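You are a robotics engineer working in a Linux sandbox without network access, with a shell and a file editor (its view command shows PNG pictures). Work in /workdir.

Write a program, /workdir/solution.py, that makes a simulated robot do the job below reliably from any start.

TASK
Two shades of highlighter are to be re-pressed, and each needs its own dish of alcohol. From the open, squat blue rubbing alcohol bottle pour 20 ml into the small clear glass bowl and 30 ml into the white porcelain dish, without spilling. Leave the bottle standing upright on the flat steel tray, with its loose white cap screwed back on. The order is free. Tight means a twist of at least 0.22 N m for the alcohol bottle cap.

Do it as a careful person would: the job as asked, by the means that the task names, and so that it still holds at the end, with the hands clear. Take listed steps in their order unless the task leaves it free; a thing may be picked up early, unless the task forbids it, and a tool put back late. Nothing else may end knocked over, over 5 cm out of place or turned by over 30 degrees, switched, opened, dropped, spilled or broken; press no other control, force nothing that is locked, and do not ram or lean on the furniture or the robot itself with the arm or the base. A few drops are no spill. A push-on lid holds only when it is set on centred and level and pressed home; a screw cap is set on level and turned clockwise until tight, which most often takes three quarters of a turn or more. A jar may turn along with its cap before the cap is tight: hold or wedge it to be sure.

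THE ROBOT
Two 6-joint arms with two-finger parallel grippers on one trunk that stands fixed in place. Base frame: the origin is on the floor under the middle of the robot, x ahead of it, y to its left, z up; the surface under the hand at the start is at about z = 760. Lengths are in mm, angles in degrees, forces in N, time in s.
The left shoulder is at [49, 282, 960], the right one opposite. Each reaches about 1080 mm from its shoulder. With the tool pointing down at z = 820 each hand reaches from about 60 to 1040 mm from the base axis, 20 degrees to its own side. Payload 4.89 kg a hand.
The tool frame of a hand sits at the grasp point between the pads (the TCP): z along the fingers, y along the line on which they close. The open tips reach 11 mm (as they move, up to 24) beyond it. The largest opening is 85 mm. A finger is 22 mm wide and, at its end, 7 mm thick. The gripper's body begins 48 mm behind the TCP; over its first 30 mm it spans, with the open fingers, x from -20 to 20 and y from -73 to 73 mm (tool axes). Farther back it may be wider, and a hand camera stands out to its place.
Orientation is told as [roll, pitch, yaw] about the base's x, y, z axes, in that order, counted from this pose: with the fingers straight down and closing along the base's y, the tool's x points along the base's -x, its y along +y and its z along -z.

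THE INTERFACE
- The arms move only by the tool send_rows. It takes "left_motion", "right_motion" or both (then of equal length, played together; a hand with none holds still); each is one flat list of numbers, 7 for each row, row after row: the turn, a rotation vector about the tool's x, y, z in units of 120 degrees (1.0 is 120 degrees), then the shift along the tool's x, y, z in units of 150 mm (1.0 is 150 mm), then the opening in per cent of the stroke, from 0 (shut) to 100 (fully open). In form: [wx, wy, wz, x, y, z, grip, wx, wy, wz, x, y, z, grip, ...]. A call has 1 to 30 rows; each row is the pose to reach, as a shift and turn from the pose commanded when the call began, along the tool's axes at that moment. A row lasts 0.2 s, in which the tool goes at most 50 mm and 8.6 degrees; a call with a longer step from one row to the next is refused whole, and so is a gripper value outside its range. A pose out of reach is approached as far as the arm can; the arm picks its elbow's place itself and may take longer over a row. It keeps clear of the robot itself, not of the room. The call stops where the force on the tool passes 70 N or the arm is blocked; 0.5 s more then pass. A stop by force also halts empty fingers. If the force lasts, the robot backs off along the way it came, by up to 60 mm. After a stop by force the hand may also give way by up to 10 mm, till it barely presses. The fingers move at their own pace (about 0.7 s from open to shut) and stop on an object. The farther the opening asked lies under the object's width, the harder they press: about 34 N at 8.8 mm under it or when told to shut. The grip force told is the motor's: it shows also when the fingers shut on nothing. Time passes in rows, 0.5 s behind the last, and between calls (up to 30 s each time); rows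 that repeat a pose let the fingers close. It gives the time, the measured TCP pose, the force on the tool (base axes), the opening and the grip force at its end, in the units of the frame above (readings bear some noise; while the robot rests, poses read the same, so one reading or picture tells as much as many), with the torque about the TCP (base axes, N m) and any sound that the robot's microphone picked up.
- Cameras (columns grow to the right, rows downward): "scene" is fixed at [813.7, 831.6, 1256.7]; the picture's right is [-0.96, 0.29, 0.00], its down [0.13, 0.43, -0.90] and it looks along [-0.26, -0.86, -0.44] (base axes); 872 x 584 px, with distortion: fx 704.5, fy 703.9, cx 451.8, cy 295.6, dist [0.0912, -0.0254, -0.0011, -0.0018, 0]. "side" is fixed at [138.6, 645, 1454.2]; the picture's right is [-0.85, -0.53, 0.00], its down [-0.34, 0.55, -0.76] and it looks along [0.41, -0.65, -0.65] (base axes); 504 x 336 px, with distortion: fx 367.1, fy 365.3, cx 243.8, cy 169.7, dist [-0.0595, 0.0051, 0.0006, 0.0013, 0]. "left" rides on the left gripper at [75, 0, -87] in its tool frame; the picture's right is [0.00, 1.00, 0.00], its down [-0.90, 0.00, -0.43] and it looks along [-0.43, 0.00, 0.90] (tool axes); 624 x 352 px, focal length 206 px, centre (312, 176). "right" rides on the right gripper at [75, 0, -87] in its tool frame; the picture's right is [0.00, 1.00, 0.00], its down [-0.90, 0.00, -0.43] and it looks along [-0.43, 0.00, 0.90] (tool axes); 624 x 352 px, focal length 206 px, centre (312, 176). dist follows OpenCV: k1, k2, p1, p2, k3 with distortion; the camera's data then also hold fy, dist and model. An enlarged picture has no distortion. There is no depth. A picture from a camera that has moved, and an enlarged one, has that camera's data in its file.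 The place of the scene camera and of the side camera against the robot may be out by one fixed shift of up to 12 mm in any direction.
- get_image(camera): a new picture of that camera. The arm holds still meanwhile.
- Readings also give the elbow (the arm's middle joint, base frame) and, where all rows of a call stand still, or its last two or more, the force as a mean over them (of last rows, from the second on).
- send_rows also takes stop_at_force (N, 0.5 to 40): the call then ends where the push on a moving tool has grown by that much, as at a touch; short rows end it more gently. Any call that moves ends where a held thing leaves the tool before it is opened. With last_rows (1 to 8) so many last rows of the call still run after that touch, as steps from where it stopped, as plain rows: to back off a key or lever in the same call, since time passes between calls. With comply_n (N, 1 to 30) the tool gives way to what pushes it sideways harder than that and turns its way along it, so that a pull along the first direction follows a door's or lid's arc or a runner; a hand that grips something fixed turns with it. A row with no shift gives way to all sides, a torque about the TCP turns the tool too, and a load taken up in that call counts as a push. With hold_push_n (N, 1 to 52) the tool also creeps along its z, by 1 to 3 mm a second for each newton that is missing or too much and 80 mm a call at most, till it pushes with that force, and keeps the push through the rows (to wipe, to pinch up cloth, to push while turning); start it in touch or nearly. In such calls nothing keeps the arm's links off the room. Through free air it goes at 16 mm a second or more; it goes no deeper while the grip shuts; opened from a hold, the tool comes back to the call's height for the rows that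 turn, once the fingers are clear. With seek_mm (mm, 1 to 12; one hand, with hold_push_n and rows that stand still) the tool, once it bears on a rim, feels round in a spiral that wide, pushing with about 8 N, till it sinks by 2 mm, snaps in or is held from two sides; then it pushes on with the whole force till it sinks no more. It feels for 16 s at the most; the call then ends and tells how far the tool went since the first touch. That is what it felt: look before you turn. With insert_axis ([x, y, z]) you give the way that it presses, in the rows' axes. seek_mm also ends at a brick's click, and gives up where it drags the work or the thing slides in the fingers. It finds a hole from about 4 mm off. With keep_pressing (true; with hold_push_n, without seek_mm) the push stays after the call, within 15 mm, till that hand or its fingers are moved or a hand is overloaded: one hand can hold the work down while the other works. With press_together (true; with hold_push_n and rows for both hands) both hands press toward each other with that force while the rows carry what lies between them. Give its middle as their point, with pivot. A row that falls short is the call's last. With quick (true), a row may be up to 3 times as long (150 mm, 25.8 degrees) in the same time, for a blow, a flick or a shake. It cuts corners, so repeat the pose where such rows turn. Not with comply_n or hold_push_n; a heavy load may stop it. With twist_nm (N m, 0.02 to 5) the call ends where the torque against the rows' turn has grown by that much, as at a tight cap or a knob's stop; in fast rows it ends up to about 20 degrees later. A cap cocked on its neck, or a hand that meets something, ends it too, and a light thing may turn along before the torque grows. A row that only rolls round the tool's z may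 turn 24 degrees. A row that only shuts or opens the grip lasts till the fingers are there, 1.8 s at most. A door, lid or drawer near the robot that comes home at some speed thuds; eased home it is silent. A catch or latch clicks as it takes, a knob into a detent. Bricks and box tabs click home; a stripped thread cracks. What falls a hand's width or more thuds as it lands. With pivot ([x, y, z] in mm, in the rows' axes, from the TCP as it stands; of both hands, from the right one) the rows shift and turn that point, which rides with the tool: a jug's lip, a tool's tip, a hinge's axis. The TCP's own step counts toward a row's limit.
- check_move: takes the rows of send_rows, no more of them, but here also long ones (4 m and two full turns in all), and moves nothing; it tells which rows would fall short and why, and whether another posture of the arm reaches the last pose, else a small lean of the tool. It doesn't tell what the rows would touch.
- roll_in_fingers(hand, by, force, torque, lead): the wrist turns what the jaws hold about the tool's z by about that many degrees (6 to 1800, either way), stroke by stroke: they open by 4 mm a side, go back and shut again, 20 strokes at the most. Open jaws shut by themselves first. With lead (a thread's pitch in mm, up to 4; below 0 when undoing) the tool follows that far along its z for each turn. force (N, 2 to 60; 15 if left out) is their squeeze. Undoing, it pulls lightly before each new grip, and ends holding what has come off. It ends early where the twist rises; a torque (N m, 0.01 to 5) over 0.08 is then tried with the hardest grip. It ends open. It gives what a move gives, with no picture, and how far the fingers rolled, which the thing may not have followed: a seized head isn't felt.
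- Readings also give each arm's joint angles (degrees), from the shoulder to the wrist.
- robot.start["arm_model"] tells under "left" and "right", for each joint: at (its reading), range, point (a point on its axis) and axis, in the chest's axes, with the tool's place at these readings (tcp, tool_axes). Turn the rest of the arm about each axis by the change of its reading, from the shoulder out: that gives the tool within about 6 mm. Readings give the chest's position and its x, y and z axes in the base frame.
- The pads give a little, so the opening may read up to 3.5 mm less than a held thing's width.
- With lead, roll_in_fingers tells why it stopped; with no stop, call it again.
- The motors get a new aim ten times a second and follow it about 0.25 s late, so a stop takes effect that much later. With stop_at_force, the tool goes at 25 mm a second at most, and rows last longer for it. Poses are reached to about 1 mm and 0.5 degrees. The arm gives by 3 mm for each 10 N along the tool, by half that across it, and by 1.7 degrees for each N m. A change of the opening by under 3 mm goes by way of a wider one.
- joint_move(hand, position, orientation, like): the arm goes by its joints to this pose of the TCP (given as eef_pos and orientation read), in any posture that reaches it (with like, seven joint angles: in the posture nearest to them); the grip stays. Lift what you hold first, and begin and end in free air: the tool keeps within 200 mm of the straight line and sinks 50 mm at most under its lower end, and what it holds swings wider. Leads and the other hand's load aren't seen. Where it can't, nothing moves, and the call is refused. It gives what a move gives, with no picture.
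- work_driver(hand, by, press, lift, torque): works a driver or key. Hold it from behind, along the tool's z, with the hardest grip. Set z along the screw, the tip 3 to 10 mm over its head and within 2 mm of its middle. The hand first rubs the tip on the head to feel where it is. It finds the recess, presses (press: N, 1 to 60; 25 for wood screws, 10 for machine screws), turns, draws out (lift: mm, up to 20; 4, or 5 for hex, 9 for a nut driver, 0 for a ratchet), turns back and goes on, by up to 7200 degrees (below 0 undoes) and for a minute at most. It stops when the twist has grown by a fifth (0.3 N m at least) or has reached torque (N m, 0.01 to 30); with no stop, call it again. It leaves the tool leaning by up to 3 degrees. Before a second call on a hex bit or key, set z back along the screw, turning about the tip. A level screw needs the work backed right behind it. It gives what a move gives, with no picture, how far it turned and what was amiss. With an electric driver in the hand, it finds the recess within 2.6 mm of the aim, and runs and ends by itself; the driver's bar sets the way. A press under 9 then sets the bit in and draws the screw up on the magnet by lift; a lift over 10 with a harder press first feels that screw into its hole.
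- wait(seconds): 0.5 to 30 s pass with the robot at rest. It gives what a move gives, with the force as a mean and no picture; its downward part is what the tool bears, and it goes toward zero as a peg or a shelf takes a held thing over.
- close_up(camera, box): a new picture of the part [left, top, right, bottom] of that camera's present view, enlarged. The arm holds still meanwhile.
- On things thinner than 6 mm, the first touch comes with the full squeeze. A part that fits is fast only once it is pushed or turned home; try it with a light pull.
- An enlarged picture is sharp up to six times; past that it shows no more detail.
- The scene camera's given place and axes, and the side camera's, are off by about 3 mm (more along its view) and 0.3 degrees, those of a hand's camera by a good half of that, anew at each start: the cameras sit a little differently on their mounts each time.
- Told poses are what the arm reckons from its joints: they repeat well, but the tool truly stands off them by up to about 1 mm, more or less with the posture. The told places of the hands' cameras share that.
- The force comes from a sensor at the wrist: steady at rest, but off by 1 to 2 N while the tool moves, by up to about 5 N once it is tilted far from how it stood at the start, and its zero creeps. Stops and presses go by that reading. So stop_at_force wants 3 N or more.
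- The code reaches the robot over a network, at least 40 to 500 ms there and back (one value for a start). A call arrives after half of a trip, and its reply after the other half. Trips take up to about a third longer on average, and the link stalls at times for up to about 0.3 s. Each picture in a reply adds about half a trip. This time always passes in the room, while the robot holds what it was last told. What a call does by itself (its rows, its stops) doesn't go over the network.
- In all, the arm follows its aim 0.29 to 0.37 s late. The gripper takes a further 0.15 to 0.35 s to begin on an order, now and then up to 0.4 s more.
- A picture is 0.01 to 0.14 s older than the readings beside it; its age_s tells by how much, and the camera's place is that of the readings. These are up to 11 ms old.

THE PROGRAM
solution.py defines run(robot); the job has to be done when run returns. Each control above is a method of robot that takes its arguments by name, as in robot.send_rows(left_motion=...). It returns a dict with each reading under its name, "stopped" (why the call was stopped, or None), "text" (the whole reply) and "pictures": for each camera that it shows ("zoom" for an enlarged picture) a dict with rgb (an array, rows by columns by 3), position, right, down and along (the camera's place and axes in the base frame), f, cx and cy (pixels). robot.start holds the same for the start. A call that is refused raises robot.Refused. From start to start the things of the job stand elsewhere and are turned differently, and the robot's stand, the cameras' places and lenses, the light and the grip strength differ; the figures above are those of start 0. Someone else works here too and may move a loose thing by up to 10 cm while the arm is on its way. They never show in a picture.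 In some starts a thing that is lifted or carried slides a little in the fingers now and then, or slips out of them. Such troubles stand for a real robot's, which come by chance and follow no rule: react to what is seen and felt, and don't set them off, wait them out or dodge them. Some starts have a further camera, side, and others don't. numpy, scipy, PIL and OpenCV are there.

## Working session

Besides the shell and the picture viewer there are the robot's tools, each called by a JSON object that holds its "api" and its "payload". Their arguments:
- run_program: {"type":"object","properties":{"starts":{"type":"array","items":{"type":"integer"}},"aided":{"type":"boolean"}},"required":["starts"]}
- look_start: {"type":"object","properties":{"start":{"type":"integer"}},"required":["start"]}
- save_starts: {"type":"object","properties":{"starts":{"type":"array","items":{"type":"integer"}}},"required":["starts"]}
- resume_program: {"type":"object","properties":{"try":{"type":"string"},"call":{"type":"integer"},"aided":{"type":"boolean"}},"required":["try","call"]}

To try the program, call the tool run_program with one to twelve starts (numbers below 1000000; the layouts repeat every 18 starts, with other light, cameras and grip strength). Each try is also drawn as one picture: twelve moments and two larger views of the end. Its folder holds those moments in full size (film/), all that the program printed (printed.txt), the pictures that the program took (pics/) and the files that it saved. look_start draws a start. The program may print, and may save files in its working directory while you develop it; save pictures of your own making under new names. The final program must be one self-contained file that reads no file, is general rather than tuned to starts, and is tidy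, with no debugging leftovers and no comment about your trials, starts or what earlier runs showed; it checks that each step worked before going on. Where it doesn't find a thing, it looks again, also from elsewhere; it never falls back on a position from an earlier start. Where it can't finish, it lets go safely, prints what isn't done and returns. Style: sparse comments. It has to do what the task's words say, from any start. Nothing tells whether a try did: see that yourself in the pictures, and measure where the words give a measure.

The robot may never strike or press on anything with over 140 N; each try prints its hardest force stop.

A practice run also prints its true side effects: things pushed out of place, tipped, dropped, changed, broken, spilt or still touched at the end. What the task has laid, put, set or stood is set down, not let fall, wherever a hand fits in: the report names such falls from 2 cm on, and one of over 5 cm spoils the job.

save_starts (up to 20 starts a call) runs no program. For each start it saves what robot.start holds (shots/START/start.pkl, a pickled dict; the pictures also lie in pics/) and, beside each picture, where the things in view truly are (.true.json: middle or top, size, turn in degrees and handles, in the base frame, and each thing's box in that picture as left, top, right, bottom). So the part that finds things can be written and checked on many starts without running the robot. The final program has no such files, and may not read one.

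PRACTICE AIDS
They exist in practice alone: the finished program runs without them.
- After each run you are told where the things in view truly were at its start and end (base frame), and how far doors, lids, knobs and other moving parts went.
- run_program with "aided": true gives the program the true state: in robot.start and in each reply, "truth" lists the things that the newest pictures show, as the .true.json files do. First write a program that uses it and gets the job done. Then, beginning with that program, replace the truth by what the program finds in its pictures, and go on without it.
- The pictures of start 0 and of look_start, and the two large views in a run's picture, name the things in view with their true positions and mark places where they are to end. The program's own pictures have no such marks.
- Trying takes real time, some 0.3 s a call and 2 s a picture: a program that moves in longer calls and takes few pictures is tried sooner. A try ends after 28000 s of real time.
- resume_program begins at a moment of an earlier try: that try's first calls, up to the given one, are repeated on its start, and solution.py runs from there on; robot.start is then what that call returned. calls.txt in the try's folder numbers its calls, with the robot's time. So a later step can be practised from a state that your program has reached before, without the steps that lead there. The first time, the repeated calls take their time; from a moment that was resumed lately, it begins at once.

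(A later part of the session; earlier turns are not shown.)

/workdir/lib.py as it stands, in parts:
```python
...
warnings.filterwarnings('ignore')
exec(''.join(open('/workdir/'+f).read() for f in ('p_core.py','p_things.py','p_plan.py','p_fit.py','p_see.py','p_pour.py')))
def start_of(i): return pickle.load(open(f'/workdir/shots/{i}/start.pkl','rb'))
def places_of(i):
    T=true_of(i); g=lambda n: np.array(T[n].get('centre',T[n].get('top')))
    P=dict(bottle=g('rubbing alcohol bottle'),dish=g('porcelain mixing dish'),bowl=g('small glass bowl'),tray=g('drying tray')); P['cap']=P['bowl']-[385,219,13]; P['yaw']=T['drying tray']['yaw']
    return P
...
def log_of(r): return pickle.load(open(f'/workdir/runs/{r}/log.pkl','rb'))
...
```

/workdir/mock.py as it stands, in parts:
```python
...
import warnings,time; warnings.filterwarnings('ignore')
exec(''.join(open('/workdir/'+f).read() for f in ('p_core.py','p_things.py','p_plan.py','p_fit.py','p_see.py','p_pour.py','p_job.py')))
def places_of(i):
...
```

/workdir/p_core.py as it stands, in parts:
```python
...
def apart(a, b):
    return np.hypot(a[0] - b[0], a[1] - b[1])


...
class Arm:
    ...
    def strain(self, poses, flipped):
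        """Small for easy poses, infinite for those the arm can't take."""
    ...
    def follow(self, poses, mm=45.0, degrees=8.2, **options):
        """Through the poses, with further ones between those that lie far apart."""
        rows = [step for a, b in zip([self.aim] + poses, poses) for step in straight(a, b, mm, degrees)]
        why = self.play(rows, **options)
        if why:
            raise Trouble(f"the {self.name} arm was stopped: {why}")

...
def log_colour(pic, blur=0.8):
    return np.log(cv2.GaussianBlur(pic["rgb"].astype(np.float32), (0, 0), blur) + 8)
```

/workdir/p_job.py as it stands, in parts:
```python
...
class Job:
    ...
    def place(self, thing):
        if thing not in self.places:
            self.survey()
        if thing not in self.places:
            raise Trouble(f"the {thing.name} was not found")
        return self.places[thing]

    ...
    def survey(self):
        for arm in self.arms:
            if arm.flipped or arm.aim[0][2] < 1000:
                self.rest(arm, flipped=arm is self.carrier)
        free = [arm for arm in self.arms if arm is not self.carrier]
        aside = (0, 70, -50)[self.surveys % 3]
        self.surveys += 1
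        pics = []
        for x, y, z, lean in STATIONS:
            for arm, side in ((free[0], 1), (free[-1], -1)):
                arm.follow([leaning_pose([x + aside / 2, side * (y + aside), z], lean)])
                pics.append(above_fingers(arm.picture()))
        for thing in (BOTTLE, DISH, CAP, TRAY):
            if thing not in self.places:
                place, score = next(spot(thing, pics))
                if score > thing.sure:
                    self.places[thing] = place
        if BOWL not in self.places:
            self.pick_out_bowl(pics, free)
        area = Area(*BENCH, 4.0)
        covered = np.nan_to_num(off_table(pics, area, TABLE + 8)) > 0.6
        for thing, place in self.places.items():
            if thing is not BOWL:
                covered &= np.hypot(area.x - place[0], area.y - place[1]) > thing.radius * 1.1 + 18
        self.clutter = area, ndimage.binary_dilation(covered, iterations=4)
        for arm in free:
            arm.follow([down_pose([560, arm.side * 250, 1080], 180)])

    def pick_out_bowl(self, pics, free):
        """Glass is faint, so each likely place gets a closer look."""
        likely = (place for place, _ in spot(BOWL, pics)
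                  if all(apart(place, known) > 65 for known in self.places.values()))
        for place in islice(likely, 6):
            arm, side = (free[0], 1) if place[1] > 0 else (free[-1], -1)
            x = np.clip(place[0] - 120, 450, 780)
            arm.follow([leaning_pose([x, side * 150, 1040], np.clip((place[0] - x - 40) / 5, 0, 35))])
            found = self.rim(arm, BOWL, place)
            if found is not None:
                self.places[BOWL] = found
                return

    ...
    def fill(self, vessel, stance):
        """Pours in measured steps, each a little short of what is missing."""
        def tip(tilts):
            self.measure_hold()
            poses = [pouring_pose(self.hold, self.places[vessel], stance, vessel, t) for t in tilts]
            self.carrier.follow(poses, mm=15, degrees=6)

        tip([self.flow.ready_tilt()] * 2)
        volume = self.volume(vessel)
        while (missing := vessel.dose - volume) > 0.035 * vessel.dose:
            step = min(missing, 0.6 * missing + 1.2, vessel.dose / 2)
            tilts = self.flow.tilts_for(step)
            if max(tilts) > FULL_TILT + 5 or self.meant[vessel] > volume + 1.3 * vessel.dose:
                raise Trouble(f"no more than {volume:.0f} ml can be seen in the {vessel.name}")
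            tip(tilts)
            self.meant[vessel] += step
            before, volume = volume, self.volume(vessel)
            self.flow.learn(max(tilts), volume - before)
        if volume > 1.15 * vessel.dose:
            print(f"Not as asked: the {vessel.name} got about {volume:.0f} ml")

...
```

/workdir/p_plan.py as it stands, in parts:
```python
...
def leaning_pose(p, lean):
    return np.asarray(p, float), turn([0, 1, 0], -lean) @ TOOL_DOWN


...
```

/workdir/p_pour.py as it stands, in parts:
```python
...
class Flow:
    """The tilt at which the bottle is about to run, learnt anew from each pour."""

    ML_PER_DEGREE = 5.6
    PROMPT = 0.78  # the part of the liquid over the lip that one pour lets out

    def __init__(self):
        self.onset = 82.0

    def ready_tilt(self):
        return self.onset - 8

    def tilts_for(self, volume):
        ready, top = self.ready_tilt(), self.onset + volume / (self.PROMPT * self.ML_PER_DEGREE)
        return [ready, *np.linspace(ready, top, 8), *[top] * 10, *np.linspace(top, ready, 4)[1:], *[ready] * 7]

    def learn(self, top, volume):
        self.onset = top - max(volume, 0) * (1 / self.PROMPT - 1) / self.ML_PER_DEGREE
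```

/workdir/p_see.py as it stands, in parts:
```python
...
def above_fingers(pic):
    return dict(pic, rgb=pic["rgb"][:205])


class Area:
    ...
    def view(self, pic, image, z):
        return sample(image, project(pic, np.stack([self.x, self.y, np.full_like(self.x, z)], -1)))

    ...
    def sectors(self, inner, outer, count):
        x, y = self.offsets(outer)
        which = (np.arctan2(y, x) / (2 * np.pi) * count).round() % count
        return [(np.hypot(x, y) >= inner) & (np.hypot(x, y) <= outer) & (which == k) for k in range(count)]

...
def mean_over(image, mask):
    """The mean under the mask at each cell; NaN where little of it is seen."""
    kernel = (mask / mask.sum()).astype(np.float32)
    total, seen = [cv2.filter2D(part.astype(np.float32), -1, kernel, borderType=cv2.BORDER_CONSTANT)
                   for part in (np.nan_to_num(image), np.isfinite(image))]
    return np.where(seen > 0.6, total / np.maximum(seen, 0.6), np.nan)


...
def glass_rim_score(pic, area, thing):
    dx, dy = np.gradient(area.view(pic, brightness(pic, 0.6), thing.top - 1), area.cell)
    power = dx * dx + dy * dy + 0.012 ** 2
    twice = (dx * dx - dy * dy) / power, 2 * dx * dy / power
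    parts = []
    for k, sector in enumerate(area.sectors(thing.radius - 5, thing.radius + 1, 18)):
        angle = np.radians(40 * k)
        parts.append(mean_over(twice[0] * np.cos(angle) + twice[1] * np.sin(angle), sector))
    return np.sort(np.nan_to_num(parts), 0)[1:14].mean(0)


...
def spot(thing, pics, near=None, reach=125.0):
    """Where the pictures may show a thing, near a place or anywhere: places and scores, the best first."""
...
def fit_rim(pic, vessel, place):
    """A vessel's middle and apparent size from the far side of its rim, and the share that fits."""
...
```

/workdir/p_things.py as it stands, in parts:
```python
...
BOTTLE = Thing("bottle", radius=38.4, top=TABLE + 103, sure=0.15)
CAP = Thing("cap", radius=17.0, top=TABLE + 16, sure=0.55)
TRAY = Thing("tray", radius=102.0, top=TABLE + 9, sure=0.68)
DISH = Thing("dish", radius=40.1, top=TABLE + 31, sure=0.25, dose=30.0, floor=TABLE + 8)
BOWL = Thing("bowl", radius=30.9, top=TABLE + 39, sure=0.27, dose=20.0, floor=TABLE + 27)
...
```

View /workdir/tmp/a.png

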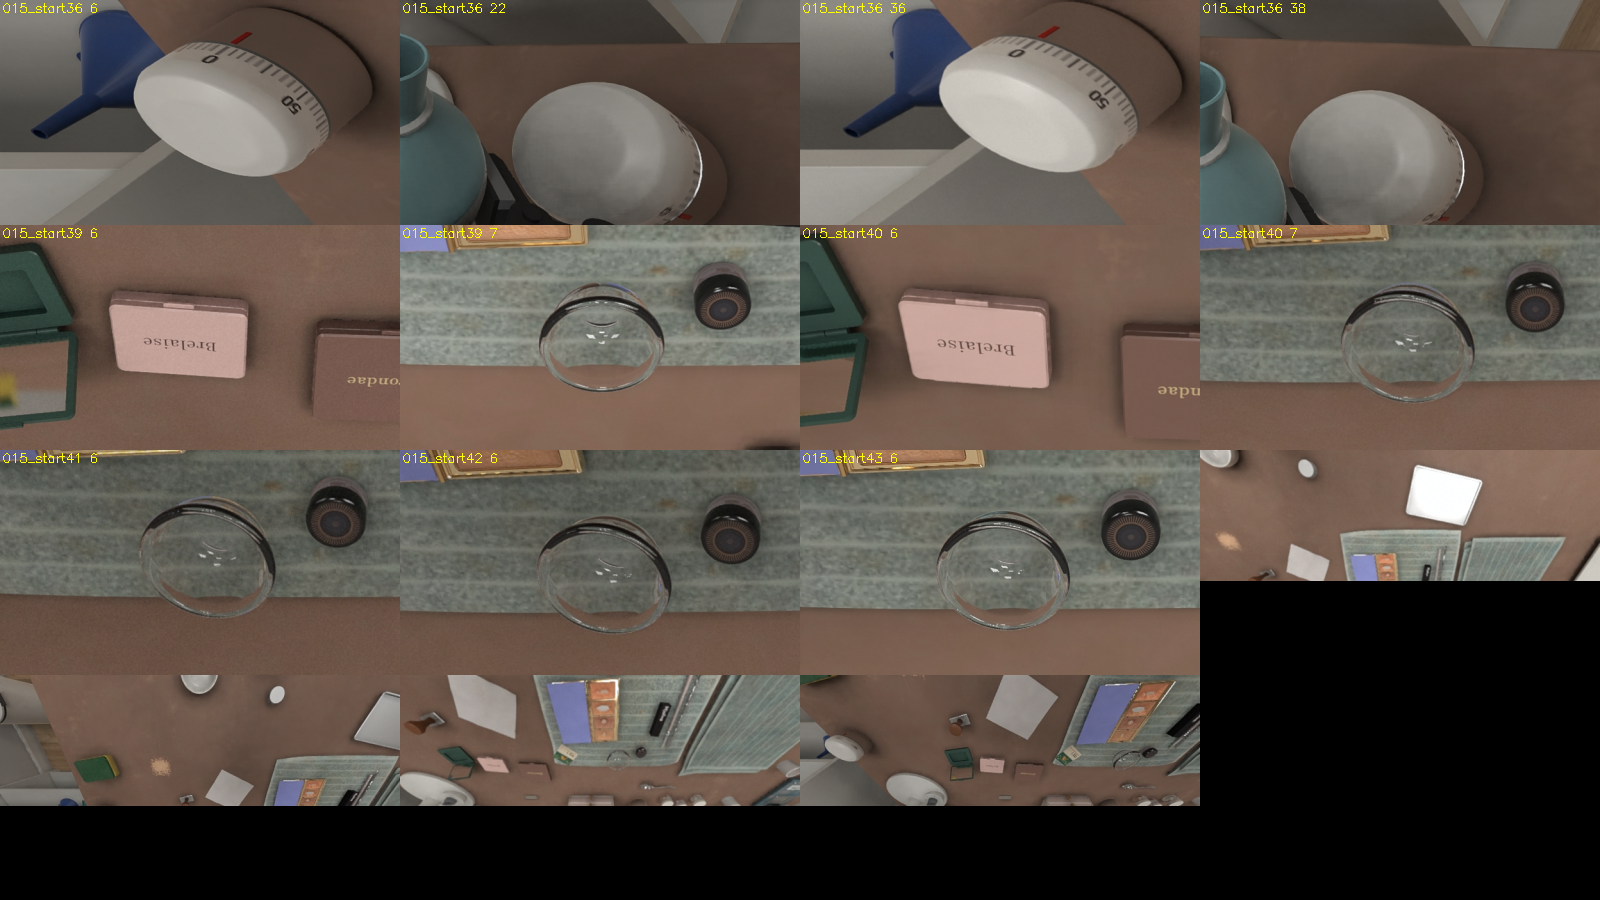

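```bash
cd /workdir && grep -n "" runs/015_start43/notes.txt | cut -c1-230 | sed -n '12,40p'; for i in 36 39 40 41 42 43; do echo $i $(grep TOP runs/015_start$i/notes.txt | awk '{printf "%s:%s>%s  ", $3,$7,$9}'); done; grep -h "HOLD" runs/015_start{39,40,41,42,43}/notes.txt | sed 's/.*HOLD//' | uniq -c
```

```text
12:  48.8 joint_move right [-78.0, -0.2, 0.0, 118.2, 12.0, -67.6, -6.1]
13:  48.8 > grip_bottle right 32.75
14:  58.2 #7 spot bottle [0.6 1.6] 0.63
15:  58.2 #8 mouth [-1.6 -1.5  2.2] tilt 0.46 0 share 1.00 at [534.7 123.9 864.7]
16:  61.7 #9 mouth [-1.3 -1.2  1.5] tilt 0.56 0 share 1.00 at [535.1 124.2 864. ]
17:  66.1 right ['stop_at_force'] [536.8, 124.8, 805.8] [-0.2, 74.7, -147.5] F [2.6, 0.0, 0.6] Tz 0.23 w 85.30 0.10 
18:  66.1 #10 mouth [-0.4 -0.6  1.4] tilt 0.20 0 share 1.00 at [535.8 124.6 863.9]
19:  70.2 right [] [535.6, 124.5, 805.9] [0.0, 75.2, -147.3] F [2.8, -0.2, 1.0] Tz 0.28 w 76.00 19.70 
20:  72.3 #11 mouth [-14.7  17.2  84.2] tilt 16.78 0 share 0.47 at [535.7 146.4 944.5]
21:  72.3 #12 mouth [-28.3  31.6  85.9] tilt 14.90 0 share 0.44 at [521.  159.4 946.7]
22:  72.3 ! pour Trouble("the bottle's mouth can't be seen")
23:  72.3 > recover
24:  75.3 right [] [534.9, 124.1, 888.3] [0.0, 75.2, -147.3] F [3.4, 0.2, 0.5] Tz 0.26 w 0.00 15.50 ['stopped in row 1 (right hand): the held thing left the tool; the commanded pose is now the measured one']
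25:  75.3 ! recover Trouble('the right arm was stopped: stopped in row 1 (right hand): the held thing left the tool; the commanded pose is now the measured one')
26:  75.3 > pour dish
27:  75.3 ! pour Trouble('the bottle slipped out')
28:  75.3 > recover
29:  77.7 right [] [534.9, 124.1, 888.3] [0.0, 75.2, -147.3] F [3.5, 0.3, 0.6] Tz 0.24 w 85.30 0.00 
30:  79.4 > pour dish
31:  82.8 > grip_bottle right 32.82
32:  85.3 #13 spot bottle [1.7 1. ] 0.63
33:  85.3 #14 mouth [-1.3 -1.9  2.5] tilt 0.51 0 share 1.00 at [537.  119.4 865. ]
34:  88.8 #15 mouth [-1.3 -1.5  1.6] tilt 0.58 0 share 1.00 at [537.1 119.8 864.1]
35:  93.2 right ['stop_at_force'] [537.8, 119.7, 805.7] [0.0, 75.2, -147.3] F [2.8, -0.7, 1.1] Tz 0.32 w 85.30 0.10 
36:  93.2 #16 mouth [-0.8 -0.9  1.5] tilt 0.20 0 share 1.00 at [537.3 120.2 864. ]
37:  97.1 right [] [537.6, 121.0, 806.2] [-0.3, 74.8, -147.4] F [3.5, -0.5, 0.4] Tz 0.37 w 74.20 20.10 
38:  99.2 #17 mouth [ 0.3 -0.5  1.2] tilt 0.19 0 share 1.00 at [537.4 120.7 945.7] HOLD pitch 15.1 slid [ 0.2 -0.2 -2.5]
39: 107.4 #18 spot dish [-0.1 -1.1] 1.03
40: 107.4    rim dish [ 0.6 -0.1] 1.005 1.00
36 85.43:15.00>13.64 87.27:11.02>12.12 87.52:3.75>6.11
39 85.43:15.00>14.35 87.14:10.59>12.07 87.30:3.35>5.27 89.32:10.00>8.07 90.83:8.36>7.52 91.33:3.84>3.85
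40 85.43:15.00>13.07 87.38:11.36>11.86 87.75:4.24>7.80 89.64:10.00>10.36 90.72:6.98>6.14 91.17:3.30>4.95
41 85.43:15.00>14.78 87.06:10.33>11.97 87.17:3.15>5.46 89.19:10.00>7.35 90.83:8.79>7.44 91.45:4.33>6.13
42 85.43:15.00>12.65 87.45:11.61>12.77 87.71:3.94>7.14 89.64:10.00>9.37 90.91:7.58>7.05 91.32:3.35>3.47
43 85.43:15.00>14.35 87.14:10.59>11.57 87.39:3.65>6.82 89.33:10.00>7.61 90.93:8.63>8.39 91.33:3.60>5.27
     13  pitch 15.0 slid [0. 0. 0.]
      5  pitch 14.7 slid [-0.8 -0.1  0.9]
      1  pitch 16.6 slid [-3.  -0.3  2. ]
      5  pitch 19.9 slid [-7.7 -0.3  3.7]
      1  pitch 21.8 slid [-9.6 -0.1  4.2]
      1  pitch 21.0 slid [-9.6 -0.2  4.1]
      6  pitch 15.0 slid [-0.4 -0.2  0.7]
      5  pitch 18.2 slid [-3.  -0.1  1.8]
      2  pitch 19.6 slid [-5.6 -0.1  2.1]
     13  pitch 14.8 slid [ 0.2 -0.   1. ]
      1  pitch 15.1 slid [ 0.2 -0.2 -2.5]
     12  pitch 19.7 slid [-2.3 -0.1 -2.8]
```

```bash
cd /workdir && cat > tmp/flow.py <<'E'
import sys,re,glob,numpy as np
np.set_printoptions(precision=2,suppress=True,linewidth=200)
S=[[(85.6,15.5,'d'),(86.9,9.8,'d'),(88.4,9.7,'d'),(89.9,8.7,'d'),(91.4,8.6,'b'),(92.6,6.9,'b'),(94.4,7.7,'b')],[(85.49,13.4,'d'),(85.94,6,'d'),(87.09,7.2,'d'),(87.89,7.2,'d'),(90.05,9.6,'b'),(91.73,9.4,'b'),(92.95,7.8,'b')]]
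for f in sorted(glob.glob('runs/0*/notes.txt')):
    if f<'runs/015': continue
    s=[];v=None
    for l in open(f):
        w=l.split()
        if 'VOLUME' in l: v=w[3][0]
        if 'TOP' in l and 'got' in l: s.append((float(w[2]),float(w[-1]),v))
    S.append(s)
for which in ('d','b','db'):
    R=np.array([(b[0]-a[0],a[1],1,b[1]) for s in S for a,b in zip(s,s[1:]) if b[2] in which and a[2]==b[2]])
    for cols in ([0,1],[0,1,2]):
        q=np.linalg.lstsq(R[:,cols],R[:,3],rcond=None)[0]; res=R[:,3]-R[:,cols]@q; print(which,q,'rms %.2f max %.2f'%(res.std(),abs(res).max()),len(R))
print('first of bowl',np.array([(b[0]-a[0],a[1],b[1]) for s in S for a,b in zip(s,s[1:]) if a[2]!=b[2]]).T)
print('first',np.array([s[0][:2] for s in S if s]).T)
E
python3 tmp/flow.py; for i in 40 41 43; do echo; grep "HOLD\|^ *[0-9.]* >" runs/015_start$i/notes.txt | sed 's/mouth.*tilt/tilt/; s/share.*HOLD//; s/Stance.*//' | cut -c1-70 | paste - - - ; done
```

```text
d [3.35 0.44] rms 0.76 max 1.39 18
d [3.28 0.27 2.13] rms 0.64 max 1.25 18
b [2.79 0.43] rms 0.71 max 1.30 14
b [2.77 0.24 1.59] rms 0.68 max 1.05 14
db [3.   0.45] rms 0.83 max 1.75 32
db [2.99 0.44 0.06] rms 0.83 max 1.75 32
first of bowl [[ 1.5   2.16  2.02  1.89  2.02  1.93  1.94]
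 [ 8.7   7.2   5.27  7.8   5.46  7.14  6.82]
 [ 8.6   9.6   8.07 10.36  7.35  9.37  7.61]]
first [[85.6  85.49 85.43 85.43 85.43 85.43 85.43 85.43]
 [15.5  13.4  13.64 14.35 13.07 14.78 12.65 14.35]]

   0.0 > pour dish	   0.0 > survey	  46.0 > grip_bottle left -38.73
  67.5 #12 tilt 0.39 0  pitch 14.7 slid [-0.8 -0.1  0.9]	  74.0 > fill dish 	  74.0 #14 tilt 59.82 60  pitch 14.7 slid [-0.8 -0.1  0.9]
  76.5 #16 tilt 73.75 74  pitch 14.7 slid [-0.8 -0.1  0.9]	  83.9 #18 tilt 73.96 74  pitch 14.7 slid [-0.8 -0.1  0.9]	  91.2 #20 tilt 76.55 76  pitch 14.7 slid [-0.8 -0.1  0.9]
 103.8 > pour bowl	 103.8 #22 tilt 2.02 2  pitch 16.6 slid [-3.  -0.3  2. ]	 112.9 > fill bowl 
 112.9 #24 tilt 58.76 59  pitch 19.9 slid [-7.7 -0.3  3.7]	 115.5 #26 tilt 79.28 79  pitch 19.9 slid [-7.7 -0.3  3.7]	 122.9 #28 tilt 79.41 79  pitch 19.9 slid [-7.7 -0.3  3.7]
 130.4 #30 tilt 81.26 81  pitch 19.9 slid [-7.7 -0.3  3.7]	 143.4 #32 tilt 3.09 4  pitch 19.9 slid [-7.7 -0.3  3.7]	 143.4 > stand_bottle [452. 196. 864.]
 147.9 #33 tilt 2.02 3  pitch 21.8 slid [-9.6 -0.1  4.2]	 152.7 #34 tilt 0.67 0  pitch 21.0 slid [-9.6 -0.2  4.1]	 157.8 > close_bottle
 176.7 > take_cap left	 201.9 > grip_bottle right 49.46	 221.8 > seat_cap left right [452.  195.3 864. ] 49.46
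 236.6 > screw_cap left right [452.  195.3 864. ] 49.46		

   0.0 > pour dish	   0.0 > survey	  44.1 > grip_bottle left -23.96
  65.7 #11 tilt 0.14 0  pitch 15.0 slid [-0.4 -0.2  0.7]	  72.8 > fill dish 	  72.8 #13 tilt 59.87 60  pitch 15.0 slid [-0.4 -0.2  0.7]
  75.0 #15 tilt 74.10 74  pitch 15.0 slid [-0.4 -0.2  0.7]	  82.2 #17 tilt 74.15 74  pitch 15.0 slid [-0.4 -0.2  0.7]	  89.3 #19 tilt 76.57 77  pitch 15.0 slid [-0.4 -0.2  0.7]
 101.8 > pour bowl	 101.8 #21 tilt 0.11 0  pitch 15.0 slid [-0.4 -0.2  0.7]	 110.3 > fill bowl 
 110.3 #23 tilt 58.75 59  pitch 18.2 slid [-3.  -0.1  1.8]	 112.7 #25 tilt 78.47 79  pitch 18.2 slid [-3.  -0.1  1.8]	 119.9 #27 tilt 78.82 79  pitch 18.2 slid [-3.  -0.1  1.8]
 127.1 #29 tilt 80.34 81  pitch 18.2 slid [-3.  -0.1  1.8]	 139.7 #31 tilt 3.12 3  pitch 18.2 slid [-3.  -0.1  1.8]	 139.7 > stand_bottle [416. 264. 864.]
 143.8 #32 tilt 1.24 1  pitch 19.6 slid [-5.6 -0.1  2.1]	 148.5 #33 tilt 0.18 0  pitch 19.6 slid [-5.6 -0.1  2.1]	 153.6 > close_bottle
 172.2 > take_cap left	 197.7 > grip_bottle right 54.35	 218.1 > seat_cap left right [417.9 265.3 864. ] 234.35
 235.4 > screw_cap left right [417.9 265.3 864. ] 234.35		

   0.0 > pour dish	   0.0 > survey	  48.8 > grip_bottle right 32.75
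  72.3 > recover	  75.3 > pour dish	  75.3 > recover
  79.4 > pour dish	  82.8 > grip_bottle right 32.82	  99.2 #17 tilt 0.19 0  pitch 15.1 slid [ 0.2 -0.2 -2.5]
 107.4 > fill dish 	 107.4 #19 tilt 58.17 58  pitch 19.7 slid [-2.3 -0.1 -2.8]	 110.2 #21 tilt 73.96 74  pitch 19.7 slid [-2.3 -0.1 -2.8]
 118.2 #24 tilt 73.54 74  pitch 19.7 slid [-2.3 -0.1 -2.8]	 127.2 #26 tilt 76.73 77  pitch 19.7 slid [-2.3 -0.1 -2.8]	 141.1 > pour bowl
 141.1 #28 tilt 4.21 5  pitch 19.7 slid [-2.3 -0.1 -2.8]	 149.8 > fill bowl 	 149.8 #30 tilt 59.96 60  pitch 19.7 slid [-2.3 -0.1 -2.8]
 152.8 #32 tilt 79.09 79  pitch 19.7 slid [-2.3 -0.1 -2.8]	 160.7 #34 tilt 79.22 79  pitch 19.7 slid [-2.3 -0.1 -2.8]	 168.6 #36 tilt 81.03 81  pitch 19.7 slid [-2.3 -0.1 -2.8]
 182.5 #38 tilt 0.54 0  pitch 19.7 slid [-2.3 -0.1 -2.8]	 182.5 > stand_bottle [416. 412. 864.]	 188.1 #39 tilt 0.46 0  pitch 19.7 slid [-2.3 -0.1 -2.8]
 193.3 #40 tilt 0.62 0  pitch 19.7 slid [-2.3 -0.1 -2.8]	 199.1 > close_bottle	 216.0 > take_cap left
 242.8 > grip_bottle right 66.80	 267.6 > seat_cap left right [417.  413.8 864. ] 246.80	 284.0 > screw_cap left right [417.  413.8 864. ] 246.80
```

```bash
cd /workdir && python3 - <<'E'
s=open('p_pour.py').read()
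s=s.replace("ML_PER_DEGREE = 5.6","ML_PER_DEGREE = 5.5").replace("PROMPT = 0.78","PROMPT = 0.56").replace("self.onset = 82.0","self.onset = 81.0").replace("self.onset - 8","self.onset - 7")
open('p_pour.py','w').write(s)
s=open('p_see.py').read()
s=s.replace("""    return np.sort(np.nan_to_num(parts), 0)[1:14].mean(0)
""","""    return np.sort(np.nan_to_num(parts), 0)[1:14].mean(0) * clearness(pic, area, thing)


def clearness(pic, area, thing):
    \"\"\"1 where the inside of a ring looks like what lies around it, down to 0 on a solid thing.\"\"\"
    colour, r = area.view(pic, log_colour(pic), thing.top), thing.radius
    changes = [np.linalg.norm(mean_over(colour, a) - mean_over(colour, b), axis=-1)
               for a, b in zip(area.sectors(6, r - 10, 8), area.sectors(r + 3, r + 11, 8))]
    return np.clip((0.75 - np.sort(np.nan_to_num(changes), 0)[4]) / 0.35, 0, 1)
""")
open('p_see.py','w').write(s)
s=open('p_job.py').read()
s=s.replace("step = min(missing, 0.6 * missing + 1.2, vessel.dose / 2)","step = min(missing, 0.6 * missing + 1.8, vessel.dose / 2)").replace("> 0.035 * vessel.dose","> 0.04 * vessel.dose")
s=s.replace("""                arm.follow([leaning_pose([x + aside / 2, side * (y + aside), z], lean)])
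""","""                self.look_from(arm, [x + aside / 2, side * (y + aside), z], lean)
""")
s=s.replace("""            arm.follow([leaning_pose([x, side * 150, 1040], np.clip((place[0] - x - 40) / 5, 0, 35))])
""","""            self.look_from(arm, [x, side * 150, 1040], np.clip((place[0] - x - 40) / 5, 0, 35))
""")
s=s.replace("""    def pick_out_bowl(self""","""    def look_from(self, arm, point, lean):
        point = np.array(point, float)
        if point[1] * arm.side < 0:
            point[1] = -arm.side * 50
        while not np.isfinite(arm.strain([leaning_pose(point, lean)], False)) and point[0] > 450:
            point[0] -= 20
        arm.follow([leaning_pose(point, lean)])

    def pick_out_bowl(self""")
open('p_job.py','w').write(s)
E
cat > tmp/t27.py <<'E'
import sys; sys.path.insert(0,'.')
from lib import *
import glob
from itertools import islice
which=[t for t in (BOTTLE,DISH,CAP,TRAY,BOWL) if t.name in sys.argv[1]]
for d in sorted(sum([glob.glob('runs/%s*'%a) for a in sys.argv[2:]],[])):
    r=d[5:]; L=log_of(r); P=places_of(int(r.split('start')[1])%18)
    pics=[above_fingers(e['pic']) for e in L if e['tag'] in('survey','survey wide')][:6]; out=r[2:]
    for t in which:
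        c=list(islice(spot(t,pics),8)); good=[(p,s) for p,s in c if apart(p,P[t.name])<30]; bad=[(p,s) for p,s in c if apart(p,P[t.name])>=(80 if t is TRAY else 45) and (t is not BOWL or all(apart(p,P[o])>65 for o in('bottle','dish','cap','tray')))]
        out+=f" | {t.name} "+('%2.0f %.2f'%(apart(good[0][0],P[t.name]),good[0][1]) if good else 'none')+(' / %.2f'%bad[0][1] if bad else '')
    print(out,flush=True)
    for k,e in enumerate(L):
        if e['tag']=='rim' and e['args'][1]<54:
            p,s=next(spot(BOWL,[e['pic']],e['args'][0],16)); c,size,sh=fit_rim(e['pic'],BOWL,p); print('      %d %s off %.0f %.2f %.3f %.2f'%(k,e['by'][:4],apart(p,P['bowl']),s,size,sh),end='')
    if r>'014': print()
E
time python3 tmp/t27.py bowl,dish 013 014 015
```

```text
3_start20 | dish  4 0.57 / 0.12 | bowl  6 0.27 / 0.22
3_start21 | dish  1 0.94 / 0.11 | bowl  3 0.33 / 0.21
3_start22 | dish  4 0.89 / 0.07 | bowl  4 0.39 / 0.29
3_start23 | dish  4 0.62 / 0.14 | bowl  1 0.34 / 0.21
3_start26 | dish  2 0.51 / 0.10 | bowl  5 0.40 / 0.26
3_start27 | dish  5 0.51 / 0.07 | bowl  1 0.33 / 0.21
3_start28 | dish  1 0.44 / 0.18 | bowl  1 0.40 / 0.27
3_start29 | dish  1 0.91 / 0.13 | bowl  5 0.27 / 0.23
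3_start31 | dish  1 0.90 / 0.07 | bowl  5 0.30 / 0.28
3_start32 | dish  0 0.52 / 0.07 | bowl  5 0.36 / 0.22
3_start33 | dish  2 0.75 / 0.11 | bowl  6 0.35 / 0.18
3_start35 | dish  1 1.02 / 0.16 | bowl  3 0.37 / 0.23
4_start38 | dish  1 0.63 / 0.13 | bowl  6 0.34 / 0.21
      6 pick off 3 0.44 1.018 0.96      28 pour off 2 0.32 1.011 0.92
4_start44 | dish  1 0.50 / 0.09 | bowl  4 0.31 / 0.28
      6 pick off 335 0.18 0.983 0.35      7 pick off 158 0.03 1.028 0.39      8 pick off 5 0.44 1.020 0.95      38 pour off 0 0.35 1.013 0.79
5_start36 | dish  3 0.87 / 0.11 | bowl  6 0.35 / 0.25
      6 pick off 767 0.03 0.971 0.20      22 pour off 755 0.08 1.018 0.22      25 pour off 749 0.02 1.050 0.15      36 pick off 770 0.04 0.966 0.17      38 pour off 755 0.10 1.013 0.18      41 pour off 750 0.03 0.999 0.18      46 pour off 716 0.06 0.978 0.21
5_start39 | dish  1 0.97 / 0.11 | bowl  1 0.31 / 0.21
      6 pick off 354 0.07 1.022 0.31      7 pick off 0 0.49 1.020 0.96      23 pour off 1 0.42 1.001 0.93
5_start40 | dish  1 0.86 / 0.06 | bowl  2 0.33 / 0.29
      6 pick off 342 0.13 0.965 0.29      7 pick off 3 0.40 1.019 0.85      23 pour off 1 0.47 1.004 0.94
5_start41 | dish  1 0.57 / 0.13 | bowl  1 0.33 / 0.21
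      6 pick off 6 0.45 1.009 0.87      22 pour off 2 0.38 0.999 0.85
5_start42 | dish  1 0.95 / 0.11 | bowl  5 0.35 / 0.25
      6 pick off 4 0.42 1.014 0.90      22 pour off 0 0.44 1.004 0.87
5_start43 | dish  1 0.92 / 0.11 | bowl  3 0.37 / 0.23
      6 pick off 4 0.40 1.018 0.87      29 pour off 0 0.32 1.004 0.91
real	3m21.430s
user	3m19.972s
sys	0m1.826s
```

```bash
cd /workdir && for i in 014_start38 014_start44 015_start39 015_start40 015_start41 015_start42 015_start43; do echo "== $i"; sed -n '/> seat_cap/,$p' runs/$i/notes.txt | grep "stop_at_force\|covered\|twist\|seek" | head -8 | sed "s/\['hold_push_n', 'twist_nm'\]//; s/\['stop_at_force'\]//; s/\[.stopped.*/STOP/" | cut -c8-130; done; grep -h "leant\|crack\|thud\|click\|sound\|heard" runs/01[45]*/notes.txt | cut -c1-250; grep "TRUTH moved" runs/01[45]*/notes.txt | cut -c1-150
```

```text
== 014_start38
left  [597.7, 421.4, 882.9] [-0.1, 0.1, 65.2] F [-0.3, 0.2, 0.9] Tz 0.02 w 33.60 41.60 STOP
#52 covered 12.50 cap [-0.2 -0.6 -1. ]
left  [598.0, 421.7, 876.4] [0.1, 0.0, 15.5] F [0.4, -1.6, 5.6] Tz 0.04 w 33.60 41.10 
left  [597.9, 421.3, 875.5] [0.2, 0.1, 15.5] F [-0.6, 0.5, 3.5] Tz 0.03 w 33.60 41.80 
left  [597.8, 421.1, 876.3] [0.3, 0.1, 50.2] F [-0.5, 0.8, 1.7] Tz -0.41 w 33.20 41.50 STOP
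#53 covered 15.00 cap [-0.7  0.4 -4. ]
right  [616.7, -283.6, 787.8] [0.1, 0.1, 13.9] F [-0.2, 0.2, 0.4] Tz 0.01 w 85.20 0.00 
== 014_start44
left  [516.6, 61.0, 878.2] [-0.1, 0.1, 30.6] F [-0.3, 1.1, 1.4] Tz 0.00 w 33.30 22.00 STOP
#62 covered 12.00 cap [-1.1  0.2 -1. ]
left  [516.8, 60.6, 877.0] [-0.1, 0.1, -19.8] F [-0.6, 2.0, 6.1] Tz 0.06 w 33.30 21.20 
left  [517.0, 60.8, 875.3] [-0.1, 0.1, -19.7] F [0.2, -0.5, 4.7] Tz 0.04 w 33.30 22.20 
left  [516.8, 61.0, 875.8] [0.1, -0.4, 15.0] F [-0.2, 1.7, 0.2] Tz -0.41 w 33.60 22.00 STOP
#63 covered 15.00 cap [-1.1  0.9 -4. ]
== 015_start39
left  [564.8, 229.0, 878.5] [0.2, 0.0, 44.3] F [0.5, -1.2, 0.7] Tz 0.03 w 33.50 31.50 STOP
#44 covered 12.50 cap [-0.1 -0.1 -1. ]
left  [565.1, 228.9, 877.5] [0.0, 0.1, -5.9] F [0.4, -0.1, 3.2] Tz 0.04 w 33.50 31.80 
left  [565.1, 229.2, 876.0] [-0.1, -0.1, -5.9] F [1.3, -1.5, 2.3] Tz 0.04 w 33.50 31.60 
left  [564.9, 229.1, 876.1] [0.0, -0.3, 28.5] F [0.5, -0.3, 1.1] Tz -0.41 w 33.20 31.40 STOP
#45 covered 15.50 cap [-1.5 -0.9 -4. ]
right  [547.2, -186.3, 787.8] [-0.2, 0.1, 25.6] F [-0.7, -0.3, 0.3] Tz 0.01 w 85.20 0.10 
== 015_start40
left  [453.4, 194.9, 886.7] [0.0, 0.2, -130.5] F [0.4, -1.4, 0.8] Tz 0.02 w 33.10 21.80 STOP
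#44 covered 2.50 cap [ 0.6 -0.2  8. ]
left ['hold_push_n', 'seek_mm'] [452.6, 196.7, 877.5] [0.0, 0.1, -130.5] F [0.0, -1.1, 1.2] Tz 0.01 w 33.10 21.50 ['the lef
#45 covered 12.00 cap [-0.4  1.8 -1. ]
left  [452.9, 196.5, 876.2] [0.0, 0.1, 179.4] F [1.4, -0.2, 3.1] Tz 0.05 w 33.10 21.50 
left  [452.7, 196.3, 875.5] [-0.1, 0.1, 179.5] F [0.7, -0.9, 3.1] Tz 0.04 w 33.10 21.70 
left  [452.8, 196.7, 876.2] [-0.1, -0.2, -145.4] F [-0.7, -1.3, 0.5] Tz -0.41 w 33.10 21.60 STOP
#46 covered 15.00 cap [ 0.   0.7 -4. ]
== 015_start41
left  [417.8, 266.8, 885.8] [0.0, -0.2, 54.4] F [0.1, -0.2, 1.0] Tz 0.01 w 33.10 42.60 STOP
#43 covered 1.00 cap [0.5 0.7 8. ]
left ['hold_push_n', 'seek_mm'] [416.3, 265.5, 876.4] [0.0, -0.2, 54.4] F [0.8, -0.6, 1.7] Tz 0.01 w 33.10 41.30 ['the left
#44 covered 12.50 cap [-1.5 -0.3 -1. ]
left  [416.4, 265.5, 876.2] [0.2, -0.1, 4.4] F [-0.6, -0.5, 2.8] Tz 0.03 w 33.10 41.70 
left  [416.3, 265.9, 875.9] [0.0, 0.2, 4.4] F [-1.0, -0.9, 2.9] Tz 0.02 w 33.10 41.90 
left  [416.4, 265.5, 875.7] [-0.1, 0.1, 35.8] F [-0.1, 0.3, 0.4] Tz -0.40 w 33.60 42.00 STOP
#45 covered 15.00 cap [-1.9  0.7 -4. ]
== 015_start42
left  [477.0, 344.5, 880.7] [0.1, 0.2, 61.6] F [0.1, 0.0, 0.7] Tz 0.01 w 33.20 34.60 STOP
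#43 covered 12.00 cap [ 0.2 -0.9 -1. ]
left  [477.2, 344.7, 876.6] [-0.2, -0.2, 11.2] F [0.4, -1.9, 5.1] Tz 0.07 w 33.20 35.20 
left  [477.2, 344.7, 875.1] [0.2, -0.2, 11.4] F [2.6, -1.6, 3.8] Tz 0.03 w 33.20 34.60 
left  [476.7, 344.8, 875.3] [0.3, -0.1, 46.5] F [-0.2, 0.5, 0.5] Tz -0.40 w 33.60 34.70 STOP
#44 covered 14.00 cap [-0.4 -0.2 -4. ]
left  [845.0, 50.9, 796.4] [-0.3, -0.3, -25.2] F [-0.2, 0.2, 0.0] Tz 0.01 w 85.00 0.00 
== 015_start43
left  [418.0, 414.8, 888.8] [0.2, 0.1, 66.6] F [0.5, -0.3, 0.8] Tz 0.01 w 33.10 19.80 STOP
#50 covered 0.00 cap [1.2 0.9 8. ]
left ['hold_push_n', 'seek_mm'] [416.0, 412.4, 879.3] [0.0, 0.0, 66.6] F [-0.6, 0.0, 0.9] Tz 0.01 w 33.10 19.80 ['the left 
#51 covered 13.00 cap [-0.8 -1.1 -1. ]
left  [416.0, 412.6, 877.2] [0.2, -0.1, 16.8] F [-1.0, -0.8, 2.9] Tz 0.05 w 33.10 20.10 
left  [416.1, 412.6, 875.5] [0.3, 0.0, 16.7] F [-1.9, -0.1, 5.5] Tz 0.05 w 33.10 19.80 
left  [416.1, 412.6, 875.6] [0.2, 0.4, 51.7] F [-0.3, 0.0, -0.1] Tz -0.40 w 33.10 19.60 STOP
#52 covered 15.50 cap [-1.  -0.8 -4. ]
 318.3 right [] [677.1, -132.0, 1002.7] [-180.0, -70.6, -155.1] F [-5.5, 6.4, -3.9] Tz -1.07 w 79.20 41.20 ['right hand out of reach, approached as far as the arm can: row 23 (row 23: joint 4 at its end (1 is at the shoulder); short by 2.0 mm and 6.0
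 452.6 left [] [676.3, 132.5, 1003.3] [-179.8, -70.7, 154.8] F [-2.1, 0.7, -0.3] Tz 0.22 w 61.70 24.90 ['left hand out of reach, approached as far as the arm can: row 23 (row 23: joint 4 at its end (1 is at the shoulder); short by 2.0 mm and 6.0 degr
 456.6 left [] [676.8, 132.9, 1003.6] [-179.9, -70.7, 154.9] F [-2.3, 0.9, -0.4] Tz 0.20 w 61.70 25.10 ['the left forearm leant on something, up to 26 N']
 316.4 right [] [676.9, -131.9, 1002.9] [-179.9, -70.6, -155.0] F [-4.2, -0.5, -3.0] Tz -0.22 w 79.70 30.90 ['right hand out of reach, approached as far as the arm can: row 23 (row 23: joint 4 at its end (1 is at the shoulder); short by 2.0 mm and 6.
 320.1 right [] [676.9, -131.9, 1003.0] [-179.9, -70.6, -155.0] F [-4.3, -0.4, -2.8] Tz -0.24 w 79.70 31.10 ['the right forearm leant on something, up to 19 N']
 323.9 right [] [675.3, -132.0, 1001.5] [-179.5, -71.0, -155.3] F [3.5, -2.3, -1.8] Tz 0.50 w 77.50 20.60 ['right hand out of reach, approached as far as the arm can: row 23 (row 23: joint 4 at its end (1 is at the shoulder); short by 2.0 mm and 6.0 
 327.7 right [] [675.2, -132.0, 1001.5] [-179.5, -71.0, -155.3] F [3.7, -2.3, -1.8] Tz 0.51 w 77.50 20.50 ['the right forearm leant on something, up to 13 N', 'stops so far: 1']
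 322.4 right [] [675.8, -130.9, 1002.6] [-179.2, -70.6, -155.9] F [-5.6, 6.3, -5.5] Tz -1.26 w 79.50 40.70 ['right hand out of reach, approached as far as the arm can: row 23 (row 23: joint 4 at its end (1 is at the shoulder); short by 2.0 mm and 6.0
 326.1 right [] [676.5, -130.6, 1002.3] [-179.2, -70.7, -155.8] F [-5.3, 6.7, -5.6] Tz -1.30 w 79.50 41.30 ['the right forearm leant on something, up to 23 N']
 361.3 left [] [674.0, 136.1, 1018.0] [0.4, -84.5, -25.1] F [3.3, -6.0, 4.6] Tz 0.65 w 62.60 34.20 ['the left forearm leant on something, up to 57 N', 'hardest press of base, trunk or arm so far: 43 N', 'stops so far: 1', 'stopped in row 19 (left han
 373.4 left [] [676.2, 132.6, 1003.0] [180.0, -70.6, 154.9] F [1.2, -3.7, 2.3] Tz 0.44 w 62.60 19.40 ['left hand out of reach, approached as far as the arm can: row 23 (row 23: joint 4 at its end (1 is at the shoulder); short by 2.0 mm and 6.0 degree
 377.2 left [] [676.3, 132.8, 1003.1] [180.0, -70.6, 155.0] F [0.8, -3.4, 1.5] Tz 0.44 w 62.60 19.80 ['the left forearm leant on something, up to 29 N']
runs/014_start44/notes.txt: 292.9 TRUTH moved cap [510.0, -220.0, 768.0] [513.0, -221.0, 768.0]
runs/015_start36/notes.txt: 452.6 TRUTH moved tray [571.0, 307.0, 764.0] [585.0, 300.0, 764.0]
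```

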